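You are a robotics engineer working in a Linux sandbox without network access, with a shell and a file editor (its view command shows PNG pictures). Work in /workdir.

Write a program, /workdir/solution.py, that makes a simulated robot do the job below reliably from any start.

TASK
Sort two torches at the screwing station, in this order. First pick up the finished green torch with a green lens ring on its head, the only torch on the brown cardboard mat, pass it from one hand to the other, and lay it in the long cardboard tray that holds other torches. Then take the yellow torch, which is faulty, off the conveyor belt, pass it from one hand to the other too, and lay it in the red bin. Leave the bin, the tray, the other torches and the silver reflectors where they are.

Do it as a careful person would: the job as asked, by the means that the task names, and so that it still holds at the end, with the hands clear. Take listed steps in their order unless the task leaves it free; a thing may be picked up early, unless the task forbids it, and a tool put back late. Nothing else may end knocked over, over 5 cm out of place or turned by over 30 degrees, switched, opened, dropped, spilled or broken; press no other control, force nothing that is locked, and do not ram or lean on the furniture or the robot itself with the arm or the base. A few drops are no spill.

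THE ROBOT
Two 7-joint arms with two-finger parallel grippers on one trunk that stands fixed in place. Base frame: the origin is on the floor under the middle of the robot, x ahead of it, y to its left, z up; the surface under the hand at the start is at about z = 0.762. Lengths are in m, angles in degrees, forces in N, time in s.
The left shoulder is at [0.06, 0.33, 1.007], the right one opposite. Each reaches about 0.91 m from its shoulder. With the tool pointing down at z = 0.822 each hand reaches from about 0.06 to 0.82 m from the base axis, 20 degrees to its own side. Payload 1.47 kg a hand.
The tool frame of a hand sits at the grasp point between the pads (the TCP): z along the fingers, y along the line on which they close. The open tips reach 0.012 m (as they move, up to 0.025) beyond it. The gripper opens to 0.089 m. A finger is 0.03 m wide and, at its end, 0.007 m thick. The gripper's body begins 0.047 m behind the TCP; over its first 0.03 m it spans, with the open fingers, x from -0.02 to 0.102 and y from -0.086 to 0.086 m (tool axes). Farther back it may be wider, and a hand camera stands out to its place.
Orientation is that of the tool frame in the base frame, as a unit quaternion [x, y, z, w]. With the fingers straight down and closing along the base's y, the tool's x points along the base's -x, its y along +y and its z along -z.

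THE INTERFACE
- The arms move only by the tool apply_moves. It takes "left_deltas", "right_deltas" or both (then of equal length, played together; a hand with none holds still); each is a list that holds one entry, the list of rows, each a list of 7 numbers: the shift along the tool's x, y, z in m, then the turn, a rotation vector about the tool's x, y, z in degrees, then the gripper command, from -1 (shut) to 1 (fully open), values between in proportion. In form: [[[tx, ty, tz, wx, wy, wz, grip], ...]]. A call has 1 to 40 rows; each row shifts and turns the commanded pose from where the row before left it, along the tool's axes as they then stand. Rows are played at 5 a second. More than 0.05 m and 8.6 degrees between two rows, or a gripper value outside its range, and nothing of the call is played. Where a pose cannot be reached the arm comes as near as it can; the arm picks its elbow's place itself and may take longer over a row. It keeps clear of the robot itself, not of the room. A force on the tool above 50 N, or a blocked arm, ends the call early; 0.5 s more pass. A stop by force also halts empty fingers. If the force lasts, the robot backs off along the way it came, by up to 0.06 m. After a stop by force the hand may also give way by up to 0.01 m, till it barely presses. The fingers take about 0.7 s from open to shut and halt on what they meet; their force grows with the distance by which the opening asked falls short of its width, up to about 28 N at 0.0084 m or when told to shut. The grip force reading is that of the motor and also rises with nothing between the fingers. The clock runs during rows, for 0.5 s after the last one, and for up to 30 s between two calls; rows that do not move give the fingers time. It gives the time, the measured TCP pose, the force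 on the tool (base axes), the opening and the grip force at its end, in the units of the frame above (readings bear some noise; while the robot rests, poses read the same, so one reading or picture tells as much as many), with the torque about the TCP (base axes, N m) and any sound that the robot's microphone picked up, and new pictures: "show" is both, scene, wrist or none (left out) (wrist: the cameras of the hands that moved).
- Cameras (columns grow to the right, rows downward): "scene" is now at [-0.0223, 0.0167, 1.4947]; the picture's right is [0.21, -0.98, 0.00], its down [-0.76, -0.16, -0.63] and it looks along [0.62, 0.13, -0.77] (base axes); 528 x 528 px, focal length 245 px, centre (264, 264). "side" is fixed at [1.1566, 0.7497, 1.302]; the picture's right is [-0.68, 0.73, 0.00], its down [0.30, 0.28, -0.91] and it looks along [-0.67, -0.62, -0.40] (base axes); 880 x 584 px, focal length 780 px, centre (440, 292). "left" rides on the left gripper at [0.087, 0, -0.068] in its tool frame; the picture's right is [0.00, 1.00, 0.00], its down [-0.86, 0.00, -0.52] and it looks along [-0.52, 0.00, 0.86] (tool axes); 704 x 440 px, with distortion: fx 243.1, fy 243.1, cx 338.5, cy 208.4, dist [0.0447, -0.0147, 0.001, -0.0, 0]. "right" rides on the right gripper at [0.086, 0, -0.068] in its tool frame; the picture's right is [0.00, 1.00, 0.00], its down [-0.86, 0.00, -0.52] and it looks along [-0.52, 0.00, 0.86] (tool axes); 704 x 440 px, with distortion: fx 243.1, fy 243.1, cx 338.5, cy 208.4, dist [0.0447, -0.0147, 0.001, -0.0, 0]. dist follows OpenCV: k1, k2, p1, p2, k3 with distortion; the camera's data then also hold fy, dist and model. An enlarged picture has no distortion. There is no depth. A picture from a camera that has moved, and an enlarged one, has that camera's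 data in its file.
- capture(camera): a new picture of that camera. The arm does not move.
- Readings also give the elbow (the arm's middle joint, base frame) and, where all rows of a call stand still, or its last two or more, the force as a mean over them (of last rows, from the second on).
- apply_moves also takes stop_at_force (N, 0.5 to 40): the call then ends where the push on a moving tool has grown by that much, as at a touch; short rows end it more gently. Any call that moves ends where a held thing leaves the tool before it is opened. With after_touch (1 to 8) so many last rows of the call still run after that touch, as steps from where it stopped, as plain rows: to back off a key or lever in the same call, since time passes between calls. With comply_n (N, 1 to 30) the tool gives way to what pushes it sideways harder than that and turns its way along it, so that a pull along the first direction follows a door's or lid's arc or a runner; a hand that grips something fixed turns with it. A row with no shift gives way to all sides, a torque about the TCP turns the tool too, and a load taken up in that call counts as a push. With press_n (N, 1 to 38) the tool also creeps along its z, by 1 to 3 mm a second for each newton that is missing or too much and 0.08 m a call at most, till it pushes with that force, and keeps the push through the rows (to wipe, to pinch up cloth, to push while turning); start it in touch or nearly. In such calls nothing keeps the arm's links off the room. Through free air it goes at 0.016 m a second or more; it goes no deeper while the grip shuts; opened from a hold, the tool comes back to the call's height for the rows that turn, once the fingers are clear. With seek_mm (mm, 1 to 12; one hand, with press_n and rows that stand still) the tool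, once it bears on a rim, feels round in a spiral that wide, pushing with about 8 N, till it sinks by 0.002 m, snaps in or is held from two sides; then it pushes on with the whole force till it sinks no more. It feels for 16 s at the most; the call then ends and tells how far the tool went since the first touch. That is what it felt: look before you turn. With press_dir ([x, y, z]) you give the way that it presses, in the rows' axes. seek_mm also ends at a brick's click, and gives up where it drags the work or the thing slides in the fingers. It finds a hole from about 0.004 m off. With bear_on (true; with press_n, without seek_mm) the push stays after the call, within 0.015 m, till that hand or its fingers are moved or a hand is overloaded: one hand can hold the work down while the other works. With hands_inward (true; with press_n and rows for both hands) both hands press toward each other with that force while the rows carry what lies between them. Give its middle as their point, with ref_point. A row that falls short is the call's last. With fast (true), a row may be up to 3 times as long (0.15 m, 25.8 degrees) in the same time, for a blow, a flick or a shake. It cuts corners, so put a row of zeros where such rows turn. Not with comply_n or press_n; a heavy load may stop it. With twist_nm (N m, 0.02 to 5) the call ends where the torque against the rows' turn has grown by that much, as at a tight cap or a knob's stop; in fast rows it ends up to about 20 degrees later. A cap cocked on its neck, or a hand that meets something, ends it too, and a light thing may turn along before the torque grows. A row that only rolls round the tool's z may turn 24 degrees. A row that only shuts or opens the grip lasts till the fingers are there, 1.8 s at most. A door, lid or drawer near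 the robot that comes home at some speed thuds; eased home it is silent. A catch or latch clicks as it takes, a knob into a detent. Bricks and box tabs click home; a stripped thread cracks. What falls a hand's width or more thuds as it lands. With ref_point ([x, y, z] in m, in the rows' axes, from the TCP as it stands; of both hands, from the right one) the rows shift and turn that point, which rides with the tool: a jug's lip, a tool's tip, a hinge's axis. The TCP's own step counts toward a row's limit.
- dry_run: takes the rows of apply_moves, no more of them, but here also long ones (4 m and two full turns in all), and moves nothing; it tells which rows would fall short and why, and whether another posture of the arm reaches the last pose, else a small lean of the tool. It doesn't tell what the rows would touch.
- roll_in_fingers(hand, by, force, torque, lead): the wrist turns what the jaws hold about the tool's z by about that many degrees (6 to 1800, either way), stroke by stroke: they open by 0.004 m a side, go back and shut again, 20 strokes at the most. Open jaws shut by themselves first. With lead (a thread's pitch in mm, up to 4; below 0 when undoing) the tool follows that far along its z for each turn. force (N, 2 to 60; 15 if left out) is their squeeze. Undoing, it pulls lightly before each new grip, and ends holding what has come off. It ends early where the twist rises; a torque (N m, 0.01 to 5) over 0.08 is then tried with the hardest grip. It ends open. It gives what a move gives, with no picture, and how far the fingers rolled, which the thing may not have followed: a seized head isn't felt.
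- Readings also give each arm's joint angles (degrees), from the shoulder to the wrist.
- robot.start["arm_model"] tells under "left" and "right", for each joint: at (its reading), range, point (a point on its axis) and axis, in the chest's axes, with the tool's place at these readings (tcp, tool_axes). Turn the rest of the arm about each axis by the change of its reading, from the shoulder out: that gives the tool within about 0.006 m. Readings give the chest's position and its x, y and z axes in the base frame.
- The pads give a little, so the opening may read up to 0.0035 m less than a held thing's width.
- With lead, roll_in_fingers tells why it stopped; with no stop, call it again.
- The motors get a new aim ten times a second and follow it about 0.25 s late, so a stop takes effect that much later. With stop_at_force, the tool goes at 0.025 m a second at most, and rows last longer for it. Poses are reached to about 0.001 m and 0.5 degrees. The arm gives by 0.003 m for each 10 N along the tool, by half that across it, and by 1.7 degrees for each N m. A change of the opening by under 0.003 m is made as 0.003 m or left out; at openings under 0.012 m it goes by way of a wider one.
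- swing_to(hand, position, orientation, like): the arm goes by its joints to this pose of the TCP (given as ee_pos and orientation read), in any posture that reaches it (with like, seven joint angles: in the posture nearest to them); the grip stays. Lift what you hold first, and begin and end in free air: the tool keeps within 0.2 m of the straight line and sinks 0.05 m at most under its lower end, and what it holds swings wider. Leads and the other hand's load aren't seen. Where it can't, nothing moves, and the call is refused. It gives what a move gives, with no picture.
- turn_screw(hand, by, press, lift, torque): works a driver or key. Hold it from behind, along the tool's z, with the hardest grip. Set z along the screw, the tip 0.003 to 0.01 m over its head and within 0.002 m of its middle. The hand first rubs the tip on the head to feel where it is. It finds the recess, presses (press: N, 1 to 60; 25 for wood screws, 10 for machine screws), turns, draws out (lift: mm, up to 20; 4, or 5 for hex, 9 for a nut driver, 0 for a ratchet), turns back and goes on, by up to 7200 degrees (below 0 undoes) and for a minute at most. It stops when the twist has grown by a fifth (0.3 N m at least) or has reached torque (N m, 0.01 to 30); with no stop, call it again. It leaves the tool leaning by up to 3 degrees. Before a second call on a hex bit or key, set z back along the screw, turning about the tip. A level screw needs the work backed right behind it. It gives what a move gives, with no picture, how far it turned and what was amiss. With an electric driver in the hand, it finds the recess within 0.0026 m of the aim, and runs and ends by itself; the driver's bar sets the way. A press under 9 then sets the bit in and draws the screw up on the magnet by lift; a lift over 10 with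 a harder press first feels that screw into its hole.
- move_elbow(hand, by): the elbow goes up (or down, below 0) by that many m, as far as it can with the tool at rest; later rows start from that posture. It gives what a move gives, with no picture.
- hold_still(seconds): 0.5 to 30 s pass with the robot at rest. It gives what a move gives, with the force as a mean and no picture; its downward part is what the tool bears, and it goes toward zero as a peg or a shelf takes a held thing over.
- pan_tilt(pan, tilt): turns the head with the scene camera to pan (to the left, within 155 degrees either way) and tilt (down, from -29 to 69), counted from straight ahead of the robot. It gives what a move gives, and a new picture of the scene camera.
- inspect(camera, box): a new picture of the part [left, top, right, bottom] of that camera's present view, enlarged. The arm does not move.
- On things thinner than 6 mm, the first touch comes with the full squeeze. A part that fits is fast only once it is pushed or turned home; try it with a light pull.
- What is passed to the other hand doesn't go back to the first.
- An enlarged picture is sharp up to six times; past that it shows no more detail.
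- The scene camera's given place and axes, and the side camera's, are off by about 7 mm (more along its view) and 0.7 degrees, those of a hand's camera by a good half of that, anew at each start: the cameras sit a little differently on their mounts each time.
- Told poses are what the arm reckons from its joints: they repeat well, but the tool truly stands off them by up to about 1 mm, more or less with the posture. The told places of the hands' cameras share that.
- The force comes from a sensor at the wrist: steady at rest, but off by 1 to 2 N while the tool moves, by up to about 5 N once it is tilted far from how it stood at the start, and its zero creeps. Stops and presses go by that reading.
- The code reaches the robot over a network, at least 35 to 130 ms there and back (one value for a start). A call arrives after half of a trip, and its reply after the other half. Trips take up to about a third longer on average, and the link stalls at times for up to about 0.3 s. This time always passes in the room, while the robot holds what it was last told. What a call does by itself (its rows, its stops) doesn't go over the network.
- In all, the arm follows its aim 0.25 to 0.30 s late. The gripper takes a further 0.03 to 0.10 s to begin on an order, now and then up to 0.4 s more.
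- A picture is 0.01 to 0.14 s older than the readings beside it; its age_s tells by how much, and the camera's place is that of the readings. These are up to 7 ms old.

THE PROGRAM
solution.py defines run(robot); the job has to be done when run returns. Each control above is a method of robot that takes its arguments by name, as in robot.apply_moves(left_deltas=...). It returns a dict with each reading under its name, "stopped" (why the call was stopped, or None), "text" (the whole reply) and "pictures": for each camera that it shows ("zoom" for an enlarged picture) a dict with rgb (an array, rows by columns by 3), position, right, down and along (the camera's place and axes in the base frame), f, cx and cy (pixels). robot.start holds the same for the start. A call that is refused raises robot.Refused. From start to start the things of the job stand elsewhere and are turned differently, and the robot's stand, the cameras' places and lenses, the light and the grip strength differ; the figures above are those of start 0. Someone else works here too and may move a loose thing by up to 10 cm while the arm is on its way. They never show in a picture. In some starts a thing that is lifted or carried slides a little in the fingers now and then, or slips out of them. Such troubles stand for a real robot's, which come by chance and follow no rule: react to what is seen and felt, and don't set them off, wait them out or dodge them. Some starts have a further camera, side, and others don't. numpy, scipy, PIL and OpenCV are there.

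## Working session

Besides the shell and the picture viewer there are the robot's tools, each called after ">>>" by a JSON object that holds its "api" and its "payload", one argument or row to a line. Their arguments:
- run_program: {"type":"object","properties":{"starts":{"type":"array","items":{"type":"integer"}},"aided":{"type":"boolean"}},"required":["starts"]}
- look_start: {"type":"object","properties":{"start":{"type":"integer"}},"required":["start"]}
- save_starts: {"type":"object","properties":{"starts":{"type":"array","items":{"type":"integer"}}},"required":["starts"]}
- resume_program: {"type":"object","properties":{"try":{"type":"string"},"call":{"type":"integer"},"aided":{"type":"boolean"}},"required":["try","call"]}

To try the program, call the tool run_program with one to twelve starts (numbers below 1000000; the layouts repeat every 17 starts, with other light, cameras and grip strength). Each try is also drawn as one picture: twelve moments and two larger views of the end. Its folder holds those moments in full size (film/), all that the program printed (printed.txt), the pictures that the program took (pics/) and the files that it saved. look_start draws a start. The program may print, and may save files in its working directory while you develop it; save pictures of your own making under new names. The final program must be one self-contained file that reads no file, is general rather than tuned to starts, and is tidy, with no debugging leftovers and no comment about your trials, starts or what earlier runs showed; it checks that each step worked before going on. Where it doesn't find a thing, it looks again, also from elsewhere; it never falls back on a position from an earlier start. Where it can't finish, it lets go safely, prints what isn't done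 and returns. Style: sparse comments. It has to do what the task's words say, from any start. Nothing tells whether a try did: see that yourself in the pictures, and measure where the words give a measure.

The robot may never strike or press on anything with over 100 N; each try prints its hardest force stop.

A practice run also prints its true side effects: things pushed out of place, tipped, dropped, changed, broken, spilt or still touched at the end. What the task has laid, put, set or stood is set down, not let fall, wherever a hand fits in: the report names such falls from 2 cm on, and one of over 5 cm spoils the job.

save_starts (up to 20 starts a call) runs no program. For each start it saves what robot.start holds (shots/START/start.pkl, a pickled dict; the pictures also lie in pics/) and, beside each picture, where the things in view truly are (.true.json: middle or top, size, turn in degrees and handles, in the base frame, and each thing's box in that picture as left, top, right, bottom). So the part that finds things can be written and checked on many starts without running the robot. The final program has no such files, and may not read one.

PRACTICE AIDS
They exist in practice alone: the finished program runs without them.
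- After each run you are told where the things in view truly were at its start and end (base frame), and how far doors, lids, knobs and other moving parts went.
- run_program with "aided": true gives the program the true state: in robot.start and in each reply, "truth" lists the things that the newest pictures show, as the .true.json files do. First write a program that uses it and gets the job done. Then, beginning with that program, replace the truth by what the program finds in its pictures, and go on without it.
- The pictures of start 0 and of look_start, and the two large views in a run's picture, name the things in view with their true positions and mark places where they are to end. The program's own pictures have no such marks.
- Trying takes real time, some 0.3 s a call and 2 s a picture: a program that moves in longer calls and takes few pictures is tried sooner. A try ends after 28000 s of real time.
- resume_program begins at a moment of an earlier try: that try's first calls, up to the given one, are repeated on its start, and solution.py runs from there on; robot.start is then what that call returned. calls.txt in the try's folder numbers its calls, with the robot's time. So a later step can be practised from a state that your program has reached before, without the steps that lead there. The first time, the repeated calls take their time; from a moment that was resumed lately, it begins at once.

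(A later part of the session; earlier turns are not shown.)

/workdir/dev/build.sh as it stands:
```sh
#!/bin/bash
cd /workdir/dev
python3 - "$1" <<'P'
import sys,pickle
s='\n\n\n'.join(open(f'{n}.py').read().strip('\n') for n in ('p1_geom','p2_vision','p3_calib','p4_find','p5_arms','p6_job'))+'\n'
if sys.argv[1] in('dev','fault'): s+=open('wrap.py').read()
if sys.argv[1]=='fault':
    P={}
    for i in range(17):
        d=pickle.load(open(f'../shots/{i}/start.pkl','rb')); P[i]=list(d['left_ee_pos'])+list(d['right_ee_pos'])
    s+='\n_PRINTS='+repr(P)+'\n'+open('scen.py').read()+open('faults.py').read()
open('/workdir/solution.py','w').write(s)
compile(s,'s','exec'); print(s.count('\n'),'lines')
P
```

```bash
cd /workdir; cat dev/p4_find.py dev/p5_arms.py
```

```text
def contrast(inside, around):
    return (inside / inside.sum() - 0.7 * around / around.sum()).astype(np.float32)


def search(view, thing, z, centre, radius, count):
    """Best places (score, x, y, yaw) for a thing in the view as seen from above at height z."""
    n, m = (int(length / thing.cell) for length in (radius + thing.size, thing.size))
    x, y = np.mgrid[-n:n + 1, -n:n + 1] * thing.cell + np.reshape(centre[:2], (2, 1, 1))
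    u, v = np.mgrid[-m:m + 1, -m:m + 1] * thing.cell
    pixels, depth = view.project(np.dstack([x, y, np.full_like(x, z)]))
    hidden = np.maximum(view.sample(view.hidden, pixels, 1.0), depth < 0.02)
    plans = {colour: view.sample(getattr(view, colour), pixels) * (1 - hidden) + 0.4 * hidden
             for colour in thing.template(u, v)}
    scores = []
    for yaw in thing.yaws:
        c, s, _ = heading(yaw)
        kernels = thing.template(c * u + s * v, c * v - s * u)
        scores.append(sum(cv2.filter2D(plans[colour], -1, k) for colour, k in kernels.items()))
    best, which = np.max(scores, axis=0), np.argmax(scores, axis=0)
    best[np.hypot(x - centre[0], y - centre[1]) > radius] = -1
    places = []
    while len(places) < count and best.max() > 0.3:
        at = np.unravel_index(best.argmax(), best.shape)
        places.append((best[at], x[at], y[at], thing.yaws[which[at]]))
        best[np.hypot(x - x[at], y - y[at]) < thing.size / 4] = -1
    return places


class Box(Solid):
    """An open box standing on the bench; a torch is laid along its x."""

    cell, yaws = 0.006, np.arange(-180, 180, 5)

    def __init__(self, name, colour, half, height, corner, taper):
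        a, b = half
        super().__init__([loft([(0, a - taper, b - taper, corner), (height - 0.004, a, b, corner),
                                (height, a, b, corner)], 2)], colour)
        self.name, self.half, self.height = name, np.array(half), height
        self.size = np.hypot(a, b) + 0.03
        self.pose, self.spots = None, [0.0]

    def regions(self, u, v):
        out = np.maximum(np.abs(u) - self.half[0], np.abs(v) - self.half[1])
        return out < 0, (out > 0) & (out < 0.025)

    def fit(self, view, pose, give):
        pose, share, count = track(self, pose, [view], [give, give, 2e-4, 0.02, 0.02, 400 * give],
                                   (give, give, 0.016, 0.010, 0.006, 0.004))
        return level(*pose.p[:2], BENCH, pose.yaw), share * (count > 20)

    def find(self, view, centre, radius):
        """Look for the box, most of which has to be in view."""
        fits = []
        for score, x, y, yaw in search(view, self, BENCH + 0.03, centre, radius, 3):
            for dx, dy in np.array([(0, 0), (1, 1), (1, -1), (-1, 1), (-1, -1)]) * 0.03:
                pose, share = self.fit(view, level(x + dx, y + dy, BENCH, yaw), 0.03)
                if share > self.least_share and self.plausible(view, pose):
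                    fits.append((score + share, pose))
        if fits:
            self.pose = max(fits, key=lambda pair: pair[0])[1]
        return bool(fits)

    def follow(self, view):
        """Confirm the known place; a large correction has to fit clearly better."""
        pose, share = self.fit(view, self.pose, 0.025)
        if share < self.least_share:
            return False
        if pose.gap(self.pose)[0] < 0.008 or share > support(self, self.pose, [view])[0] + 0.15:
            self.pose = pose
        return True

    def note_content(self, view):
        pass

    def plausible(self, view, pose):
        return view.shows(pose(outline(self.shape, pose, view)[0])).mean() > 0.6

    def holds(self, points):
        return bool((np.abs(self.pose.inverse()(points)[..., :2]) < self.half).all())

    def bears(self, torch_pose):
        """Whether a torch at this pose lies inside, down on the floor."""
        return (self.holds(torch_pose([[TAIL, 0, 0], [-TAIL, 0, 0]]))
                and torch_pose.p[2] < FLOOR + REST_HEIGHT + 0.025)

    def clearance(self, points, home):
        """How far the points keep clear of the walls, on the side where `home` is."""
        local = self.pose.inverse()(points)
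        outside = (np.abs(local[:, :2]) - self.half).max(1)
        from_wall = -outside - 0.008 if self.holds(home) else outside
        return np.maximum(from_wall, local[:, 2] - self.height).min()


class Bin(Box):
    least_share = 0.6
    look_aside = 0.1                 # from right above, a held torch may hide all of it

    def __init__(self):
        super().__init__("red bin", "red", (0.108, 0.0605), 0.060, 0.012, 0.010)

    def template(self, u, v):
        return {"red": contrast(*self.regions(u, v))}


class Tray(Box):
    least_share = 0.35               # where it stands on the mat, its edge does not show
    look_aside = 0.0

    def __init__(self):
        super().__init__("tray", "warm", (0.113, 0.201), 0.067, 0.001, 0.0)
        self.stock_at = None

    def template(self, u, v):
        inside, around = self.regions(u, v)
        stock = inside & (v > 0.045)
        return {"warm": contrast(inside, around),
                "plastic": 0.6 * contrast(stock, (inside | around) & ~stock)}

    def content(self, view, pose, feature):
        """Positions along the tray, and the feature's share across it at each; nan if hidden."""
        along = np.arange(-0.18, 0.181, 0.004)
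        v, u = np.meshgrid(along, np.arange(-0.085, 0.086, 0.005), indexing="ij")
        points = pose(np.dstack([u, v, np.full_like(u, 0.035)]))
        seen = view.shows(points)
        count = np.where(seen.mean(1) > 0.3, seen.sum(1), np.nan)
        return along, (view.sample(feature, view.project(points)[0]) * seen).sum(1) / count

    def plausible(self, view, pose):
        cardboard = self.content(view, pose, view.card)[1]
        torches = self.content(view, pose, view.plastic)[1]
        return (super().plausible(view, pose)
                and (cardboard > 0.8).mean() > 0.15 and (torches > 0.3).mean() > 0.15)

    def note_content(self, view):
        """Note where along the tray its torches begin, and its free spots, the roomiest first."""
        along, torches = self.content(view, self.pose, view.plastic)
        self.stock_at = along[torches > 0.25].min(initial=self.half[1])
        along, filled = self.content(view, self.pose, 1 - view.card)
        taken = np.r_[along[filled > 0.2], -self.half[1], self.half[1]]
        room = np.abs(along[:, None] - taken).min(1)
        self.spots = []
        while len(self.spots) < 3:
            self.spots.append(along[room.argmax()])
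            room[np.abs(along - self.spots[-1]) < 0.03] = -1

    def follow(self, view):
        """From close by, only the torches in it show whether the tray has moved lengthwise."""
        if not super().follow(view):
            return False
        if self.stock_at is None:
            return True
        along, torches = self.content(view, self.pose, view.plastic)
        nearer = (torches[along < self.stock_at - 0.025] > 0.25).sum() > 4
        farther = (torches[np.abs(along - self.stock_at - 0.015) < 0.025] < 0.25).all()
        return not (nearer or farther)


class Torch:
    """One of the two torches. `earlier` holds views that show where the other torches lie."""

    size, cell, yaws = 0.11, 0.004, np.arange(-180, 180, 10)

    def __init__(self, colour, boxes, earlier):
        self.name, self.colour, self.boxes, self.earlier = colour + " torch", colour, boxes, earlier
        self.flat, self.on_side = (torch_shape(colour == "green", side) for side in (False, True))
        self.shape, self.pose, self.handled = self.flat, None, False

    def template(self, u, v):
        out = np.maximum(np.abs(u) + TAIL, np.abs(v) - np.interp(u, (0.036, 0.056), (0.021, 0.028)))
        inside, around = out < 0, (out > 0.002) & (out < 0.016)
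        if self.handled:
            return {"casing": contrast(inside, around)}
        panel = (np.abs(v) < 0.013) & (u > -0.064) & (u < 0.028)
        return {"plastic": contrast(inside & ~panel, around)}

    def fit(self, view, shape, pose):
        """Pose, and the share of the outline that fits. Once handled, it may lie any way up."""
        colour, rise, tilt = ("casing", 0.012, 8) if self.handled else ("plastic", 0.003, 1)
        spread = [0.03, 0.03, rise, 0.5, tilt, 15]
        if standing(pose):
            spread = [0.002, 0.03, 0.03, 30, 1, 1]
        pose, share, count = track(Solid(shape, colour), pose, [view], spread)
        good = count > 12 and pose.p[2] > LYING - 0.012 and fill(view, pose) > 0.55
        return pose, share * good

    def guesses(self, view, centre, radius):
        """For each likely place, the ways in which the torch might lie there."""
        lies = [(self.flat, 0.0, REST_PITCH)]
        if self.pose is not None:
            yield [(self.shape, self.pose)]
        if self.handled:
            lies += [(self.on_side, 0.003, 3), (self.flat, 0.035, REST_PITCH),
                     (self.flat, 0.03, 25), (self.flat, 0.03, -20)]
            for x, y in standing_places(view, centre, radius):
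                yield [(self.flat, level(x, y, FLOOR - TAIL, yaw, -90)) for yaw in (-45, 0, 45, 90)]
        for _, x, y, yaw in search(view, self, LYING, centre, radius, int(50 * radius)):
            yield [(shape, level(*view.at_height([x, y, LYING], LYING + up), yaw + flip, pitch))
                   for (shape, up, pitch), flip in product(lies, (0, 180))]

    def find(self, view, centre, radius):
        found = []
        for ways in self.guesses(view, centre, radius):
            fits = []
            for shape, guess in ways:
                pose, share = self.fit(view, shape, guess)
                aloft = np.clip(pose.p[2] - LYING - 0.005, 0, 0.06)
                fits.append((share * fill(view, pose) ** 0.5 - 3 * aloft, shape, pose))
            score, shape, pose = max(fits, key=lambda fit: fit[0])
            in_view = view.shows(pose(face((TAIL, -TAIL), 0, 0))).mean() > 0.55
            if score > 0.4 and in_view and self.may_be(view, pose):
                found.append((score - 0.5 * np.hypot(*(pose.p[:2] - centre[:2])), shape, pose))
        if found:
            self.seen_at(*max(found, key=lambda fit: fit[0])[1:])
        return bool(found)

    def follow(self, view):
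        pose, share = self.fit(view, self.shape, self.pose)
        found = share > 0.85 and self.may_be(view, pose)
        if found:
            self.seen_at(self.shape, pose)
        return found

    def seen_at(self, shape, pose):
        self.shape, self.pose = shape, pose
        if not self.handled:
            for view in self.earlier:
                view.hide(shape, pose, 3)

    def may_be(self, view, pose):
        """A torch has its own colour on the face with the dark panel, the other one underneath."""
        if self.handled and self.place_was_taken(view, pose):
            return False
        if standing(pose):
            return True
        yellow = view.mean("yellow", pose(face((0.045, 0.068), 0.018, 0.02)))
        if yellow is None:
            yellow = view.mean("yellow", pose(face((-0.08, -0.068), 0.012, 0.015)))
        across = 0.016 if self.handled else 0.006
        bare = view.mean("plastic", pose(face((-0.04, -0.005), across, 0.015)))
        if yellow is None or bare is None:
            return False
        own_colour = yellow if self.colour == "yellow" else 1 - yellow
        if self.handled:
            return not (own_colour < 0.25 and bare < 0.55 or own_colour > 0.9 and bare > 0.85)
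        if own_colour < 0.5 or bare > 0.55 or any(box.holds(pose.p) for box in self.boxes):
            return False
        near_last = self.pose is not None and np.linalg.norm(pose.p - self.pose.p) < 0.14
        return self.colour == "yellow" or near_last or on_cardboard(view, pose) > 0.5

    def place_was_taken(self, view, pose):
        """Whether what the view shows at this pose is another torch, which lay there already."""
        points = view.at_height(pose(face((-0.07, 0.07), 0.01, 0.0)), LYING)
        return any(earlier.mean("casing", points, 0.0) > 0.7 for earlier in self.earlier)


def standing_places(view, centre, radius):
    """The places where a torch that fell head first would best fit the view, standing on it."""
    grid = np.mgrid[-radius:radius:0.005, -radius:radius:0.005, :1].reshape(3, -1).T
    grid += [*centre[:2], BENCH]

    def covered(rings):
        points = [r * heading(a) + z * UP for r, z in rings for a in range(0, 360, 45)]
        return view.sample(view.plastic, view.project(grid[:, None] + points)[0]).mean(1)

    score = (covered([(0.022, 0.01), (0.012, 0.07), (0.012, 0.165)])
             - covered([(0.04, 0.005), (0.032, 0.12), (0.03, 0.175)]))
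    for _ in range(3):
        best = grid[score.argmax()]
        if score.max() > 0.25:
            yield best[:2]
        score[np.linalg.norm(grid - best, axis=1) < 0.03] = -1


def face(span, half_width, height):
    """Points on a part of a torch's upper face."""
    return list(product(np.linspace(*span, 7), np.linspace(-half_width, half_width, 5), [height]))


def fill(view, pose):
    """How far both the head and the tail of a torch at this pose have a torch's colour."""
    head = view.mean("plastic", pose(face((0.045, 0.075), 0.012, 0.022)), 0.65)
    tail = view.mean("plastic", pose(face((-0.08, -0.067), 0.017, 0.012)), 0.6)
    return min(head + 0.15, tail + 0.4, 1.0)


def on_cardboard(view, pose):
    """Share of cardboard in what lies around a torch, the bin aside."""
    points = list(product(np.linspace(-0.1, 0.1, 15), (-0.06, -0.045, 0.045, 0.06), [-0.02]))
    pixels = view.project(pose(points))[0]
    counts = (1 - view.sample(view.red, pixels)) * (1 - view.sample(view.hidden, pixels, 1.0))
    return view.sample(view.card, pixels) @ counts / max(counts.sum(), 5)


class Unfinished(Exception):
    pass


class Slipped(Exception):
    pass


class Hand:
    def __init__(self, arms, name):
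        self.arms, self.name = arms, name
        self.side = 1 if name == "left" else -1
        start = arms.robot.start
        self.shoulder = np.add(start["chest position"], start["arm_model"][name]["point"][1])
        self.home = downward([0.42, 0.22 * self.side, 1.06], 0, 12)
        self.opening = MAX_OPENING
        self.camera_error = ORIGIN
        self.torch = None
        self.load = None             # pose of the held torch in the tool frame

    def reading(self, key):
        return self.arms.state[f"{self.name}_{key}"]

    @property
    def pose(self):
        rotation = Rotation.from_quat(self.reading("orientation"))
        return Pose(self.reading("ee_pos"), rotation.as_matrix())

    @property
    def width(self):
        return self.reading("grip_width")

    @property
    def holding(self):
        return 0.022 < self.width < 0.064

    @property
    def gripping_body(self):
        return self.holding and self.width < 0.0465

    def overstretch(self, pose):
        """How far the pose lies beyond the arm's comfortable reach."""
        z = pose.R[:, 2]
        span = self.shoulder - (pose.p - 0.247 * z)
        return max(np.hypot(span @ z, np.linalg.norm(np.cross(span, z)) - 0.076) - 0.625, 0.0)

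    def row(self, shift=(0, 0, 0), rotation=(0, 0, 0)):
        return [float(v) for v in (*shift, *rotation, min(2 * self.opening / MAX_OPENING - 1, 1))]

    def rows(self, path, step):
        rows, here = [], self.pose
        for target in path:
            distance, angle = here.gap(target)
            n = int(max(distance / step, angle / 8.0)) + 1
            shift, spin = np.split(here.offset_to(target) / n, 2)
            for _ in range(n):
                rows.append(self.row(shift, np.degrees(spin)))
                shift = Rotation.from_rotvec(-spin).apply(shift)
            here = target
        return rows

    def route(self, target):
        """Way to a pose over the bench that passes above the things on it."""
        here = self.pose
        if np.hypot(*(target.p - here.p)[:2]) < 0.025 and here.gap(target)[1] < 12:
            return [target]
        start, end = raised(here), raised(target)
        if abs(here.yaw - target.yaw) > 120 or start.p[0] - end.p[0] > 0.2:
            return [start, downward((start.p + 3 * end.p) / 4), end, target]
        return [start, end, target]

    def lookout(self, point, height=0.97):
        """Pose from which the camera sees a place on the bench well."""
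        stances = ((0.06, 22), (0.02, 12), (-0.03, 0), (-0.1, -15),
                   (0.1, 30), (0.16, 40), (0.25, 50), (0.35, 55))
        poses = [downward([point[0] - back, point[1], height], 0, lean) for back, lean in stances]
        return min(poses, key=lambda pose: self.overstretch(pose) + max(0.31 - pose.p[0], 0))


def raised(pose):
    return pose.shifted(UP * max(TRAVEL_HEIGHT - pose.p[2], 0))


class Arms:
    def __init__(self, robot):
        self.robot, self.state = robot, robot.start
        self.hands = self.left, self.right = Hand(self, "left"), Hand(self, "right")

    def other(self, hand):
        return self.left if hand is self.right else self.right

    def nearer(self, point):
        return self.left if point[1] > 0 else self.right

    def play(self, rows, **options):
        """Play rows for one or both hands; returns why they were stopped, if they were."""
        n = max(map(len, rows.values()))
        rows = {hand: own + [hand.row()] * (n - len(own)) for hand, own in rows.items()}
        for i in range(0, n, 40):
            deltas = {hand.name + "_deltas": [own[i:i + 40]] for hand, own in rows.items()}
            self.state = self.robot.apply_moves(**deltas, **options)
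            if self.state["stopped"]:
                break
        return self.state["stopped"]

    def check_loads(self, wait=0.0):
        if wait:
            self.state = self.robot.hold_still(seconds=wait)
        for hand in self.hands:
            if hand.torch and not hand.holding:
                raise Slipped(hand)

    def go(self, paths, step=0.04):
        for _ in range(2):
            stopped = self.play({hand: hand.rows(path, step) for hand, path in paths.items()})
            self.check_loads(1.0 if stopped else 0.0)
            gaps = {hand: hand.pose.gap(path[-1]) for hand, path in paths.items()}
            paths = {hand: paths[hand] if stopped else paths[hand][-1:]
                     for hand, (distance, angle) in gaps.items() if distance > 0.012 or angle > 5}
            if not paths:
                return
            if stopped and ("force" in stopped or "block" in stopped):
                break
        raise Unfinished(f"the {next(iter(paths)).name} hand was held up on its way")

    def travel(self, hand, target):
        other = self.other(hand)
        if (other.pose.p[1] - target.p[1]) * other.side < 0.19:
            aside = target.p[1] + 0.24 * other.side - other.home.p[1]
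            self.go({other: other.route(other.home.shifted([0, aside, 0]))})
        self.go({hand: hand.route(target)})
        _, y, z = hand.reading("elbow")
        if y * hand.side < 0.2 and z < 1.15:
            self.lift_elbow(hand)

    def lift_elbow(self, hand):
        self.state = self.robot.move_elbow(hand=hand.name, by=0.2)

    def rise(self, hand):
        if hand.pose.p[2] < TRAVEL_HEIGHT - 0.005:
            self.go({hand: [raised(hand.pose)]}, 0.025)

    def go_home(self, *hands):
        """Hands that point at each other back off first."""
        self.go({hand: hand.route(hand.home) if hand.pose.R[2, 2] < -0.3
                 else [hand.pose.nudged([0, 0, -0.1, 0, 0, 0]), hand.home] for hand in hands})

    def feel(self, hand, target, force):
        """Move slowly toward the target; tells whether the hand met something."""
        stopped = self.play({hand: hand.rows([target], 0.005)}, stop_at_force=force)
        self.check_loads(0.5 if stopped else 0.0)
        return bool(stopped)

    def grip(self, hand, opening):
        hand.opening = opening
        self.play({hand: [hand.row()]})

    def picture(self, camera):
        return self.robot.capture(camera=camera)["pictures"][camera]

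    def look(self, hand, past_load=True):
        view = View(self.picture(hand.name))
        view.camera = view.camera * hand.camera_error
        view.hide(gripper_shape(hand.width, 0.002), hand.pose)
        if hand.torch and past_load:
            view.hide(hand.torch.shape, hand.pose * hand.load, 8)
        return view

    def prepare(self):
        """Turn both cameras outward, and measure how they sit on their mounts."""
        first = {hand: self.picture(hand.name) for hand in self.hands}
        paths = {hand: [hand.home] for hand in self.hands}
        for hand in self.hands:
            if abs(hand.pose.yaw) > 120:
                paths[hand].insert(0, downward(hand.home.p, -90 * hand.side))
        self.go(paths)
        for hand in self.hands:
            pictures = first[hand], self.picture(hand.name)
            hand.camera_error = mount_error(pictures, hand.pose, hand.width)
```

```bash
cd /workdir; cat dev/p6_job.py
```

```text
def held_pose(along, depth, tilt, ahead):
    """A torch in the tool frame, gripped `along` its length, head on the camera's side or not."""
    R = turn([0, 1, 0], -tilt) @ np.diag([ahead, -ahead, -1.0])
    return Pose([0, 0, depth] - R[:, 0] * along, R)


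def hold_of(load):
    """The arguments of held_pose that give this load."""
    ahead = 1.0 if load.R[1, 1] < 0 else -1.0
    x, _, z = load.R[:, 0]
    tilt = np.clip(np.degrees(np.arctan2(ahead * z, ahead * x)), -75, 75)
    along = -load.p[0] / (ahead * np.cos(np.radians(tilt)))
    return along, load.p[2] + along * z, tilt, ahead


def room_for(grasp, boxes):
    """How far the fingers, opened just enough for a torch, keep clear of the boxes' walls."""
    pieces = gripper_shape(NARROW_OPENING)[:6]
    fingers = grasp(np.vstack([(piece[::2, None] + piece).reshape(-1, 3) / 2 for piece in pieces]))
    return min(box.clearance(fingers, grasp.p) for box in boxes)


def way_clear(grasp, boxes):
    """The least sideways shift that would give the fingers enough room, or the most there is."""
    def gain(d):
        return min(room_for(grasp.shifted(d * grasp.R[:, 1]), boxes), 0.012) - 0.1 * abs(d)

    return max(np.linspace(-0.035, 0.035, 15), key=gain) * grasp.R[:, 1]


def plan_grasp(hand, torch, places):
    """Cost and tool pose for taking the torch by its sides, as upright as the reach allows."""
    outward = bearing(torch.pose.p - hand.shoulder)
    if standing(torch.pose):
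        x, y, z = torch.pose([TAIL_GRIPS[0], 0, 0])
        pose = downward([x, y, z], wrap(bearing(torch.pose.R[:, 2]), 90), -STANDING_LEAN)
        return 1000 * hand.overstretch(pose), pose.nudged([0, 0, -PAD, 0, 0, 0])
    options = []
    for rank, along in enumerate(places):
        point = torch.pose([along, 0, 0])
        room = room_for(downward(point + PAD * UP, torch.pose.yaw), torch.boxes)
        for flip, lean in product((0, 180), range(0, 61, 5)):
            pose = downward(point, torch.pose.yaw + flip, lean)
            lowest = FLOOR + PAD * np.cos(np.radians(lean)) + 0.015 * np.sin(np.radians(lean))
            pose = pose.shifted(UP * max(lowest - point[2], 0) - PAD * pose.R[:, 2])
            cost = (rank + lean / 20 + flip / 180 + abs(pose.yaw - hand.pose.yaw) / 200
                    + max(abs(pose.yaw - outward / 2) - 95, 0) / 5
                    + 500 * np.clip(0.006 - room, 0, 0.02)
                    + 1000 * max(hand.overstretch(pose), hand.overstretch(raised(pose))))
            options.append((cost, pose))
    return min(options, key=lambda option: option[0])


def plan_take(giver):
    """Tool pose that takes the offered torch from the far side, beside the giver's fingers."""
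    held = giver.pose * giver.load
    along, _, _, ahead = hold_of(giver.load)
    along = max(along + 0.045, MIDDLE_GRIPS[0]) if along < -0.024 else along - 0.047
    R = frame(held.R[:, 2], held.R[:, 0] * ahead)
    return Pose(held([along, 0, 0]) - PAD * R[:, 2], R)


def plan_lay(hand, place, spot=0.0):
    """Tool pose at which the held torch rests along the x of a place, `spot` along its y."""
    x, y, _ = place([0, spot, 0])
    options = [level(x, y, FLOOR + REST_HEIGHT, place.yaw + flip, REST_PITCH)
               * hand.load.inverse() for flip in (0, 180)]
    outward = bearing(place.p - hand.shoulder)
    return min(options, key=lambda pose: abs(pose.yaw - outward / 2))


class Job:
    def __init__(self, robot):
        self.arms = Arms(robot)
        self.boxes = self.tray, self.bin = Tray(), Bin()
        self.earlier = []
        self.green = Torch("green", self.boxes, self.earlier)
        self.yellow = Torch("yellow", self.boxes, self.earlier)
        self.todo = [(self.green, self.tray), (self.yellow, self.bin)]
        self.free_place = None       # where the green torch lay

    def locate(self, thing, hand):
        """Look for a thing all over the bench, and again from other places."""
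        places = [(0.5, 0.0), (0.45, 0.3 * hand.side), (0.75, 0.1), (0.75, -0.1),
                  (0.45, -0.15 * hand.side)]
        if thing.pose is not None:
            places.insert(0, thing.pose.p)
        for place in [None] + places:
            if place is not None:
                self.arms.travel(hand, hand.lookout(place, 1.05))
            if (thing.find(View(self.arms.picture("scene")), *WORK_AREA)
                    or thing.find(self.arms.look(hand), *WORK_AREA)):
                return
        raise Unfinished(f"the {thing.name} was not found")

    def recover(self, torch, hand):
        """Look around the place where a torch was lost, from several sides."""
        lost = torch.pose.p
        for offset in ((0, 0), (0.15, 0), (0, 0.15), (0, -0.15), (-0.1, 0)):
            self.arms.travel(hand, hand.lookout(lost[:2] + offset, 1.08))
            if torch.find(self.arms.look(hand), lost, 0.3):
                return
        raise Unfinished(f"the {torch.name} was not found again")

    def survey(self):
        arms = self.arms
        self.earlier += [arms.look(hand) for hand in arms.hands]
        arms.prepare()
        scene = View(arms.picture("scene"))
        for box, hand in zip(self.boxes, arms.hands):
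            if not box.find(scene, *WORK_AREA):
                self.locate(box, hand)
            hand = arms.nearer(box.pose.p)
            view = arms.look(hand)
            if not box.follow(view):
                arms.travel(hand, hand.lookout(box.pose.p, 1.05))
                view = arms.look(hand)
                box.follow(view)
            box.note_content(view)
            self.earlier.append(view)

    def look_over(self, hand, torch):
        """Bring the open hand to where it sees the whole torch."""
        arms = self.arms
        arms.rise(hand)
        hand.opening = MAX_OPENING
        height, radius = (1.03, 0.2) if torch.handled else (0.97, 0.14)
        for _ in range(4):
            before = torch.pose
            arms.travel(hand, hand.lookout(before.p, height))
            view = arms.look(hand)
            if not (torch.follow(view) or torch.find(view, before.p, radius)):
                (self.recover if torch.handled else self.locate)(torch, hand)
            elif before.gap(torch.pose)[0] < 0.06:
                return view
        raise Unfinished(f"the {torch.name} was not seen clearly")

    def still_there(self, hand, torch, least_share):
        pose, share = torch.fit(self.arms.look(hand), torch.shape, torch.pose)
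        unmoved = share > least_share and pose.gap(torch.pose)[0] < 0.015
        return pose if unmoved else None

    def reach_round(self, hand, torch, places):
        """Bring the open fingers down beside the torch, with a look at each stage of the way."""
        arms = self.arms
        cost, grasp = plan_grasp(hand, torch, places)
        if cost > 40:
            raise Unfinished(f"the {torch.name} lies out of reach")
        room = room_for(grasp, self.boxes)
        hand.opening = np.clip(NARROW_OPENING + 2 * room - 0.006, NARROW_OPENING, GRASP_OPENING)
        above = 0.1 if standing(torch.pose) else 0.07
        arms.travel(hand, grasp.shifted(UP * above))
        pose = self.still_there(hand, torch, 0.5)
        if pose is None:
            return False
        torch.seen_at(torch.shape, pose)
        grasp = plan_grasp(hand, torch, places)[1]
        shift = way_clear(grasp, self.boxes)
        cramped = np.linalg.norm(shift) > 0.007 and not standing(pose)
        if not (cramped and room < 0):
            arms.travel(hand, grasp.shifted(UP * (above - 0.01)))
            if not arms.feel(hand, grasp, 5) or hand.pose.p[2] < grasp.p[2] + 0.007:
                return self.still_there(hand, torch, 0.4) is not None
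        torch.handled = True
        if cramped:
            self.draw_clear(hand, grasp, shift)
        else:
            places.append(places.pop(0))
        return False

    def draw_clear(self, hand, grasp, shift):
        """Pinch a torch that lies by a wall, the tool leaning off the wall, and draw it away."""
        arms, away = self.arms, unit(shift)
        pinch = Pose(grasp([0, 0, PAD]) + 0.002 * away, turn(np.cross(UP, away), 15) @ grasp.R)
        pinch = pinch.nudged([0, 0, -PAD - 0.004, 0, 0, 0])
        arms.go({hand: [grasp.shifted(0.07 * UP), pinch.shifted(0.014 * away + 0.06 * UP)]})
        for offset in (0.014 * away + 0.024 * UP, 0.024 * UP, 0 * UP):
            if arms.feel(hand, pinch.shifted(offset), 10):
                break
        arms.grip(hand, 0.0)
        arms.feel(hand, hand.pose.shifted(shift + 0.003 * UP), 10)
        arms.grip(hand, NARROW_OPENING)

    def pick(self, hand, torch, places):
        """One attempt; tells whether it worked. A standing torch is only laid flat."""
        arms = self.arms
        if not self.reach_round(hand, torch, places):
            return False
        arms.grip(hand, 0.0)
        torch.handled = True
        if not hand.gripping_body:
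            arms.grip(hand, GRASP_OPENING)
            places.append(places.pop(0))
            return False
        self.free_place = self.free_place or torch.pose
        torch.shape = torch.on_side if hand.width < 0.038 else torch.flat
        hand.torch, hand.load = torch, hand.pose.inverse() * torch.pose
        if standing(torch.pose):
            hand.load = held_pose(TAIL_GRIPS[0], PAD, 90 - STANDING_LEAN, 1)
            arms.go({hand: [hand.pose.shifted(UP * 0.12)]})
            self.set_down(hand)
            return False
        arms.rise(hand)
        return True

    def measure_hold(self, hand, *watchers):
        """Find how the torch lies in the fingers now; it can slide along them and swing."""
        views = [self.arms.look(other, past_load=False) for other in (hand, *watchers)]
        along, depth, tilt, ahead = hold_of(hand.load)

        def fit(slide, droop):
            grip = ORIGIN.shifted([-along - slide, 0, 0])
            model = Solid([grip(piece) for piece in hand.torch.shape], "plastic")
            guess = hand.pose * held_pose(0, (depth + PAD) / 2, tilt + droop, ahead)
            pose = track(model, guess, views, [0.02, 0.001, 0.004, 0.5, 15, 0.5])[0]
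            share, count = support(model, pose, views, 0.004)
            hold = hold_of(hand.pose.inverse() * pose * grip)
            between_pads = TAIL - 0.01 < hold[0] < 0.05 and -0.012 < hold[1] < 0.036
            return between_pads * share * min(count / 60, 1), hold

        share, hold = fit(0, 0)
        if share < 0.8:
            changes = product((-0.025, 0, 0.025), (-20, 0, 20, 40))
            best = max((fit(*change) for change in changes), key=lambda pair: pair[0])
            if best[0] > share + 0.1:
                share, hold = best
        before = support(Solid(hand.torch.shape, "plastic"), hand.pose * hand.load, views, 0.004)[0]
        if share > np.clip(before + 0.1, 0.5, 0.75):
            hand.load = held_pose(*hold)
        else:
            self.arms.check_loads(0.5)

    def hand_over(self, giver, taker):
        """The giver lets go only when the taker's fingers have closed on the torch's body."""
        arms, torch = self.arms, giver.torch
        lean = np.clip(hold_of(giver.load)[2] / 2, 0, 25)
        x, y = np.clip(self.free_place.p[:2], [0.44, -0.1], [0.5, 0.1])
        offer = sideways([x, y, OFFER_HEIGHT], taker.side, lean)
        waiting = sideways(offer.p + [0.04, 0.18 * taker.side, 0], giver.side, lean)
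        taker.opening = TAKE_OPENING
        arms.go({giver: giver.route(downward(offer.p)) + [offer], taker: [taker.home, waiting]})
        self.measure_hold(giver, taker)
        for _ in range(4):
            take = plan_take(giver)
            arms.go({taker: [take.nudged([0, 0, -back, 0, 0, 0]) for back in (0.12, 0.055)]})
            self.measure_hold(giver, taker)
            before, take = take, plan_take(giver)
            if before.gap(take)[0] > 0.012:
                continue
            if arms.feel(taker, take, 5) and taker.pose.gap(take)[0] > 0.006:
                continue
            arms.grip(taker, 0.0)
            if taker.gripping_body:
                other_face_up = giver.pose * giver.load.nudged([0, 0, 0, np.pi, 0, 0])
                taker.torch, taker.load = torch, taker.pose.inverse() * other_face_up
                giver.torch = None
                arms.grip(giver, TAKE_OPENING)
                arms.check_loads()
                return
            arms.grip(taker, TAKE_OPENING)
        raise Unfinished(f"the {torch.name} could not be passed to the {taker.name} hand")

    def hover(self, hand, box, spot, offset):
        """Hold the torch near its spot; tells whether box and torch are as they were thought."""
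        target = plan_lay(hand, box.pose, spot)
        self.arms.travel(hand, target.shifted(offset))
        self.measure_hold(hand)
        view = self.arms.look(hand)
        behind_torch = support(box, box.pose, [view])[1] < 30
        if not (behind_torch or box.follow(view)):
            self.arms.go_home(hand)
            self.locate(box, hand)
            return False
        return target.gap(plan_lay(hand, box.pose, spot))[0] < 0.02

    def lay(self, hand, box):
        """Lower the torch till it touches, and let go only if that is at the floor's height."""
        arms, misses = self.arms, 0
        offsets = [0, -hand.side * box.look_aside, 0.15], [0, 0, 0.105]
        for _ in range(6):
            spot = box.spots[misses % len(box.spots)]
            if not all(self.hover(hand, box, spot, offset) for offset in offsets):
                continue
            target = plan_lay(hand, box.pose, spot)
            arms.go({hand: [target.shifted(UP * 0.08)]})
            touched = arms.feel(hand, target.shifted(UP * -0.035), 3)
            if touched and hand.pose.p[2] < target.p[2] + 0.014 + 0.003 * misses:
                self.let_go(hand)
                return True
            misses += 1
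        return False

    def set_down(self, hand):
        """Lay the held torch where the green one was."""
        target = plan_lay(hand, self.free_place)
        self.arms.travel(hand, target.shifted(UP * 0.1))
        self.arms.feel(hand, target.shifted(UP * -0.035), 3)
        self.let_go(hand)

    def let_go(self, hand):
        hand.torch.seen_at(hand.torch.shape, hand.pose * hand.load)
        hand.torch = None
        self.arms.grip(hand, hand.width + 0.012)
        self.arms.rise(hand)

    def choose_giver(self, torch, box, places):
        """The hand away from the box, unless the other one gets at the torch far better."""
        taker = self.arms.nearer(box.pose.p)
        return min(self.arms.hands,
                   key=lambda hand: plan_grasp(hand, torch, places)[0] + 10 * (hand is taker))

    def sort(self, torch, box):
        arms = self.arms
        tail_grips, middle_grips = list(TAIL_GRIPS), list(MIDDLE_GRIPS)
        self.locate(torch, arms.other(arms.nearer(box.pose.p)))
        taker, laid = None, False
        for _ in range(14):
            hand = taker or self.choose_giver(torch, box, tail_grips)
            try:
                view = self.look_over(hand, torch)
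                if laid and box.bears(torch.pose):
                    self.earlier.append(view)
                    arms.go_home(hand)
                    return
                laid = False
                if torch.handled and not self.bin.follow(view):
                    self.bin.find(view, self.bin.pose.p, 0.15)
                if taker is None and hand is not self.choose_giver(torch, box, tail_grips):
                    arms.go_home(hand)
                    continue
                if not self.pick(hand, torch, middle_grips if taker else tail_grips):
                    continue
                if taker is None:
                    self.hand_over(hand, arms.other(hand))
                    taker = arms.other(hand)
                    arms.go_home(hand)
                laid = self.lay(taker, box)
                if not laid:
                    self.set_down(taker)
            except Slipped as slip:
                self.after_slip(slip.args[0])
        raise Unfinished(f"the {torch.name} could not be got into the {box.name}")

    def after_slip(self, hand):
        print(f"The {hand.torch.name} slipped out of the {hand.name} hand; looking for it.")
        lost = hand.pose * hand.load
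        hand.torch.pose = level(*lost.p[:2], LYING, lost.yaw, REST_PITCH)
        hand.torch = None
        self.arms.go_home(*self.arms.hands)
        for hand in self.arms.hands:
            self.arms.lift_elbow(hand)

    def give_up(self):
        """Set down what is held, and clear the hands."""
        arms = self.arms
        for hand in sorted(arms.hands, key=lambda hand: hand.torch is not None):
            if hand.torch and hand.holding:
                self.set_down(hand)
            hand.torch = None
            arms.go_home(hand)


def run(robot):
    job = Job(robot)
    try:
        job.survey()
        while job.todo:
            job.sort(*job.todo[0])
            job.todo.pop(0)
    except (Unfinished, robot.Refused) as trouble:
        print(f"Stopped: {trouble}.")
        try:
            job.give_up()
        except (Unfinished, Slipped, robot.Refused):
            print("The hands could not be cleared.")
    for torch, box in job.todo:
        print(f"Not done: the {torch.name} is not laid in the {box.name}.")
```

```bash
cd /workdir; cp -r dev/p*.py /tmp/; mkdir -p dev/bak3; cp dev/p*.py dev/bak3/; dev/build.sh final; python3 -m pyflakes solution.py 2>&1 | head; awk 'length>100{print FILENAME": "FNR}' solution.py; cat dev/scen.py; cat dev/faults.py; cat dev/wrap.py
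```

```text
1234 lines
python3.13: No module named pyflakes
def _D(torch, stack, frac, nth=0, no=()): return dict(kind='drop', torch=torch, stack=stack, frac=frac, nth=nth, no=no)
def _S(torch, at, by, box=0, nth=0, stack=()): return dict(kind='shift', torch=torch, at=at, by=by, box=box, nth=nth, stack=stack)
def _M(torch, by): return dict(kind='premove', torch=torch, by=by)
_SCEN = {
 0: [_D('green', ('pick', 'rise'), 0.6), _D('yellow', ('pick', 'rise'), 0.6)],
 1: [_D('green', ('hand_over', 'go'), 0.3), _D('yellow', ('hand_over', 'go'), 0.15)],
 2: [_D('green', ('hand_over', 'go'), 0.6), _D('yellow', ('hand_over', 'go'), 0.35)],
 3: [_D('green', ('hand_over', 'go'), 0.9, 1), _D('yellow', ('hand_over', 'go'), 0.9, 1)],
 4: [_D('green', ('hover', 'travel'), 0.3), _D('yellow', ('hand_over', 'go'), 0.25)],
 5: [_D('green', ('hover', 'travel'), 0.7), _D('yellow', ('hover', 'travel'), 0.7)],
 6: [_D('green', ('lay', 'feel'), 0.2), _D('yellow', ('lay', 'feel'), 0.2)],
 7: [_M('green', (0.0, 0.045, 0)), _M('yellow', (-0.05, -0.06, 30))],
 8: [_S('green', 'pick', (0.06, 0.02, 20)), _S('yellow', 'pick', (-0.03, 0.07, -20))],
 9: [_S('green', 'lay', (0.0, 0.08, 10), 1), _S('yellow', 'lay', (0.07, 0.03, 25), 1)],
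 10: [_D('green', ('hover', 'travel'), 0.95), _D('yellow', ('hover', 'travel'), 0.95)],
 11: [_S('green', 'still_there', (-0.06, 0.0, 0), nth=1), _S('yellow', 'look_over', (0.05, 0.08, 10))],
 12: [_D('green', ('pick', 'rise'), 1.0), _D('yellow', ('pick', 'rise'), 1.0)],
 13: [_S('green', 'after hover', (0.03, -0.09, -8), 1), _S('yellow', 'after hover', (-0.03, 0.05, -15), 1)],
 14: [_D('green', ('pick', 'rise'), 0.3), _D('yellow', ('hand_over', 'go'), 0.5)],
 15: [_D('green', ('hover', 'travel'), 0.85), _D('yellow', ('hover', 'travel'), 0.45)],
 16: [_M('green', (0.08, -0.02, -35)), _M('yellow', (-0.08, 0.0, -20))],
}


_FAULTS = []
def _stack(): return [f.name for f in _tb.extract_stack()]
class _Faulty(_Proxy):
    def __getattr__(s, name):
        base = _Proxy.__getattr__(s, name)
        if name != 'apply_moves': return base
        def call(**kw):
            st = _stack()
            for f in _FAULTS:
                if f['kind'] != 'drop' or f.get('done') or not _JOB: continue
                holder = [h for h in _JOB[-1].arms.hands if h.torch and h.torch.colour == f['torch']]
                if not holder or not all(n in st for n in f['stack']) or any(n in st for n in f.get('no', ())): continue
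                f['nth'] = f.get('nth', 0) - 1
                if f['nth'] >= 0: continue
                f['done'] = True
                h = holder[0]; keys = [k for k in kw if k.endswith('_deltas')]
                n = max(1, int(len(kw[keys[0]][0]) * f['frac']))
                base(**{k: ([v[0][:n]] if k in keys else v) for k, v in kw.items()})
                _say('  FAULT drop', f['torch'], f['stack'], h.name, h.pose.p, loud=True)
                base(**{h.name + '_deltas': [[[0] * 6 + [0.5]]]})
                r = dict(base(**{h.name + '_deltas': [[[0] * 6 + [-1]]]}))
                r['stopped'] = 'the held thing left the tool'
                return r
            return base(**kw)
        return call
def _hook(cls, name):
    g = getattr(cls, name)
    def shift(job, at):
        for f in _FAULTS:
            if f['kind'] == 'shift' and f['at'] == at and not f.get('done') and job.todo[0][0].colour == f['torch'] and all(n in _stack() for n in f.get('stack', ())):
                f['nth'] = f.get('nth', 0) - 1
                if f['nth'] >= 0: continue
                f['done'] = True
                t = job.todo[0][f.get('box', 0)]; dx, dy, da = f['by']
                t.pose = Pose(t.pose.p + [dx, dy, 0], turn(UP, da) @ t.pose.R)
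                _say('  FAULT shift', f['torch'], f['at'], f['by'], f['box'], loud=True)
    def inner(job, *a, **k):
        shift(job, name); r = g(job, *a, **k); shift(job, 'after ' + name); return r
    setattr(cls, name, inner)
for _n in ('look_over', 'pick', 'still_there', 'lay', 'hover'): _hook(Job, _n)
def _premove(p, f):
    job = Job(p); job.survey(); arms = job.arms
    torch = job.green if f['torch'] == 'green' else job.yellow
    hand = arms.left if f['torch'] == 'yellow' else arms.right
    job.locate(torch, hand); job.look_over(hand, torch)
    assert job.pick(hand, torch, [-0.01])
    dx, dy, da = f['by']
    target = Pose(torch.pose.p + [dx, dy, 0], turn(UP, da) @ torch.pose.R) * hand.load.inverse()
    arms.travel(hand, target.shifted(UP * 0.05)); arms.feel(hand, target.shifted(UP * -0.02), 3); job.let_go(hand); arms.go_home(hand)
    p.start = dict(p.start, **{k: v for k, v in arms.state.items() if k != 'pictures'})
    _JOB.clear()
def run(robot):
    global _FAULTS
    key = tuple(np.round(robot.start['left_ee_pos'], 2)) + tuple(np.round(robot.start['right_ee_pos'], 2))
    s = min(_PRINTS, key=lambda s: np.abs(np.subtract(_PRINTS[s], key)).sum())
    _FAULTS = _SCEN.get(s, [])
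    p = _Faulty(robot)
    try:
        for f in _FAULTS:
            if f['kind'] == 'premove': _premove(p, f)
        _run(p)
    finally:
        print('scenario', s, 'unused', [f['kind'] + f['torch'] for f in _FAULTS if not f.get('done') and f['kind'] != 'premove'], 'calls', p.n, 'pics', len(_LOG), 't', p.st['time'])
        _pk.dump(_LOG, open('log.pkl', 'wb')); open('log.txt', 'w').write('\n'.join(_TXT))


import pickle as _pk, traceback as _tb
_LOG, _TXT = [], []
_NAMES = {'green torch': 'green-ringed torch', 'yellow torch': 'unscrewed torch', 'tray': 'cardboard tray', 'red bin': 'reject bin'}
_TRUE = {}
def _say(*a, loud=False):
    line = ' '.join(str(x) for x in a); _TXT.append(line)
    if loud: print(line)
np.set_printoptions(precision=3, suppress=True, linewidth=200)
class _Proxy:
    def __init__(s, r): s.r = r; s.start = r.start; s.Refused = r.Refused; s.st = r.start; s.n = 0; s.note(r.start)
    def note(s, r):
        for x in (r.get('truth') or [])[::-1]:
            if 'centre' in x and x['name'] in _NAMES.values():
                old = _TRUE.get(x['name'])
                if old and x['name'] in ('cardboard tray', 'reject bin') and np.linalg.norm(np.subtract(old['centre'], x['centre'])) > 0.004:
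                    _say('  TRUTH moved', x['name'], old['centre'], old['yaw'], x['centre'], x['yaw'], loud=True)
                _TRUE[x['name']] = x
    def __getattr__(s, name):
        def call(**kw):
            r = getattr(s.r, name)(**kw); s.n += 1; s.note(r)
            if name == 'capture':
                c = kw['camera']; pic = dict(r['pictures'][c])
                _LOG.append(dict(tag='/'.join(f.name for f in _tb.extract_stack()[-6:-2] if f.name not in ('look', 'inner')), cam=c, pic=pic, truth=r.get('truth'), st={k: v for k, v in s.st.items() if k not in ('pictures', 'truth')},
                                 load={h.name: h.torch and (h.load.p, h.load.R) for h in _JOB[0].arms.hands}, fix={h.name: (h.camera_error.p, h.camera_error.R) for h in _JOB[0].arms.hands},
                                 poses={t.name: t.pose and (t.pose.p, t.pose.R) for t in (_JOB[0].green, _JOB[0].yellow, *_JOB[0].boxes)}))
                _say(f'#{s.n} pic {len(_LOG) - 1}', c, _LOG[-1]['tag'])
            else:
                s.st = r
                for h in ('left', 'right'):
                    if h + '_deltas' in kw or name != 'apply_moves':
                        q = r[h + '_joint angles']
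                        _say(f"#{s.n} t={r['time']:.1f}", name if name != 'apply_moves' else len(kw[h + '_deltas'][0]), h[0], np.array(r[h + '_ee_pos']), np.round(q).astype(int), 'w', r[h + '_grip_width'], 'F', r[h + '_contact_force'], r['stopped'] or '')
                        if q[5] < 3 or r[h + '_elbow'][2] < 1.03: _say('  POSTURE', s.n, h, np.round(q), r[h + '_elbow'], loud=True)
                if r['stopped'] and 'stop_at_force' not in kw: _say('  STOP', s.n, r['stopped'], loud=True)
                if 'sound' in r['text'].lower(): _say('  SOUND', s.n, [l for l in r['text'].splitlines() if 'sound' in l.lower()], loud=True)
            return r
        return call
def _err(name, pose):
    x = _TRUE.get(_NAMES[name])
    if pose is None: return 'None'
    return f"{pose.p} yaw {pose.yaw:.0f}" + (f" err {np.round((pose.p - x['centre']) * 1000)[:3 if 'torch' in name else 2]} {wrap(pose.yaw - x['yaw'] - 90, 180):.1f}" if x else '')
def _spy(cls, name, after):
    f = getattr(cls, name)
    def inner(*a, **k):
        r = f(*a, **k); after(r, *a); return r
    setattr(cls, name, inner)
_JOB = []
_spy(Job, '__init__', lambda r, s, *a: _JOB.append(s))
for _c in (Box, Torch):
    for _m in ('find', 'follow'):
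        _spy(_c, _m, lambda r, s, v, *a, m=_m: _say('   ', m, s.name, r, _err(s.name, s.pose), s.pose and "share %.2f %d" % support(s if isinstance(s, Box) else Solid(s.shape, 'casing'), s.pose, [v], 0.004), loud=isinstance(s, Torch) and m == 'find' and (not r or a[1] < 0.5)))
_spy(Job, 'measure_hold', lambda r, s, h, *a: _say('    hold', h.name, np.array(hold_of(h.load)) * [1000, 1000, 1, 1], _err(h.torch.name, h.pose * h.load)))
_spy(Job, 'still_there', lambda r, s, h, t, *a: _say('    still_there', _err(t.name, r), loud=r is None))
_spy(Job, 'draw_clear', lambda r, *a: _say('    draw_clear', loud=True))
_spy(Job, 'set_down', lambda r, *a: _say('    set_down', loud=True))
_run = run
def run(robot):
    p = _Proxy(robot)
    try:
        _run(p)
    finally:
        print('calls', p.n, 'pics', len(_LOG), 't', p.st['time'])
        _pk.dump(_LOG, open('log.pkl', 'wb')); open('log.txt', 'w').write('\n'.join(_TXT))
```

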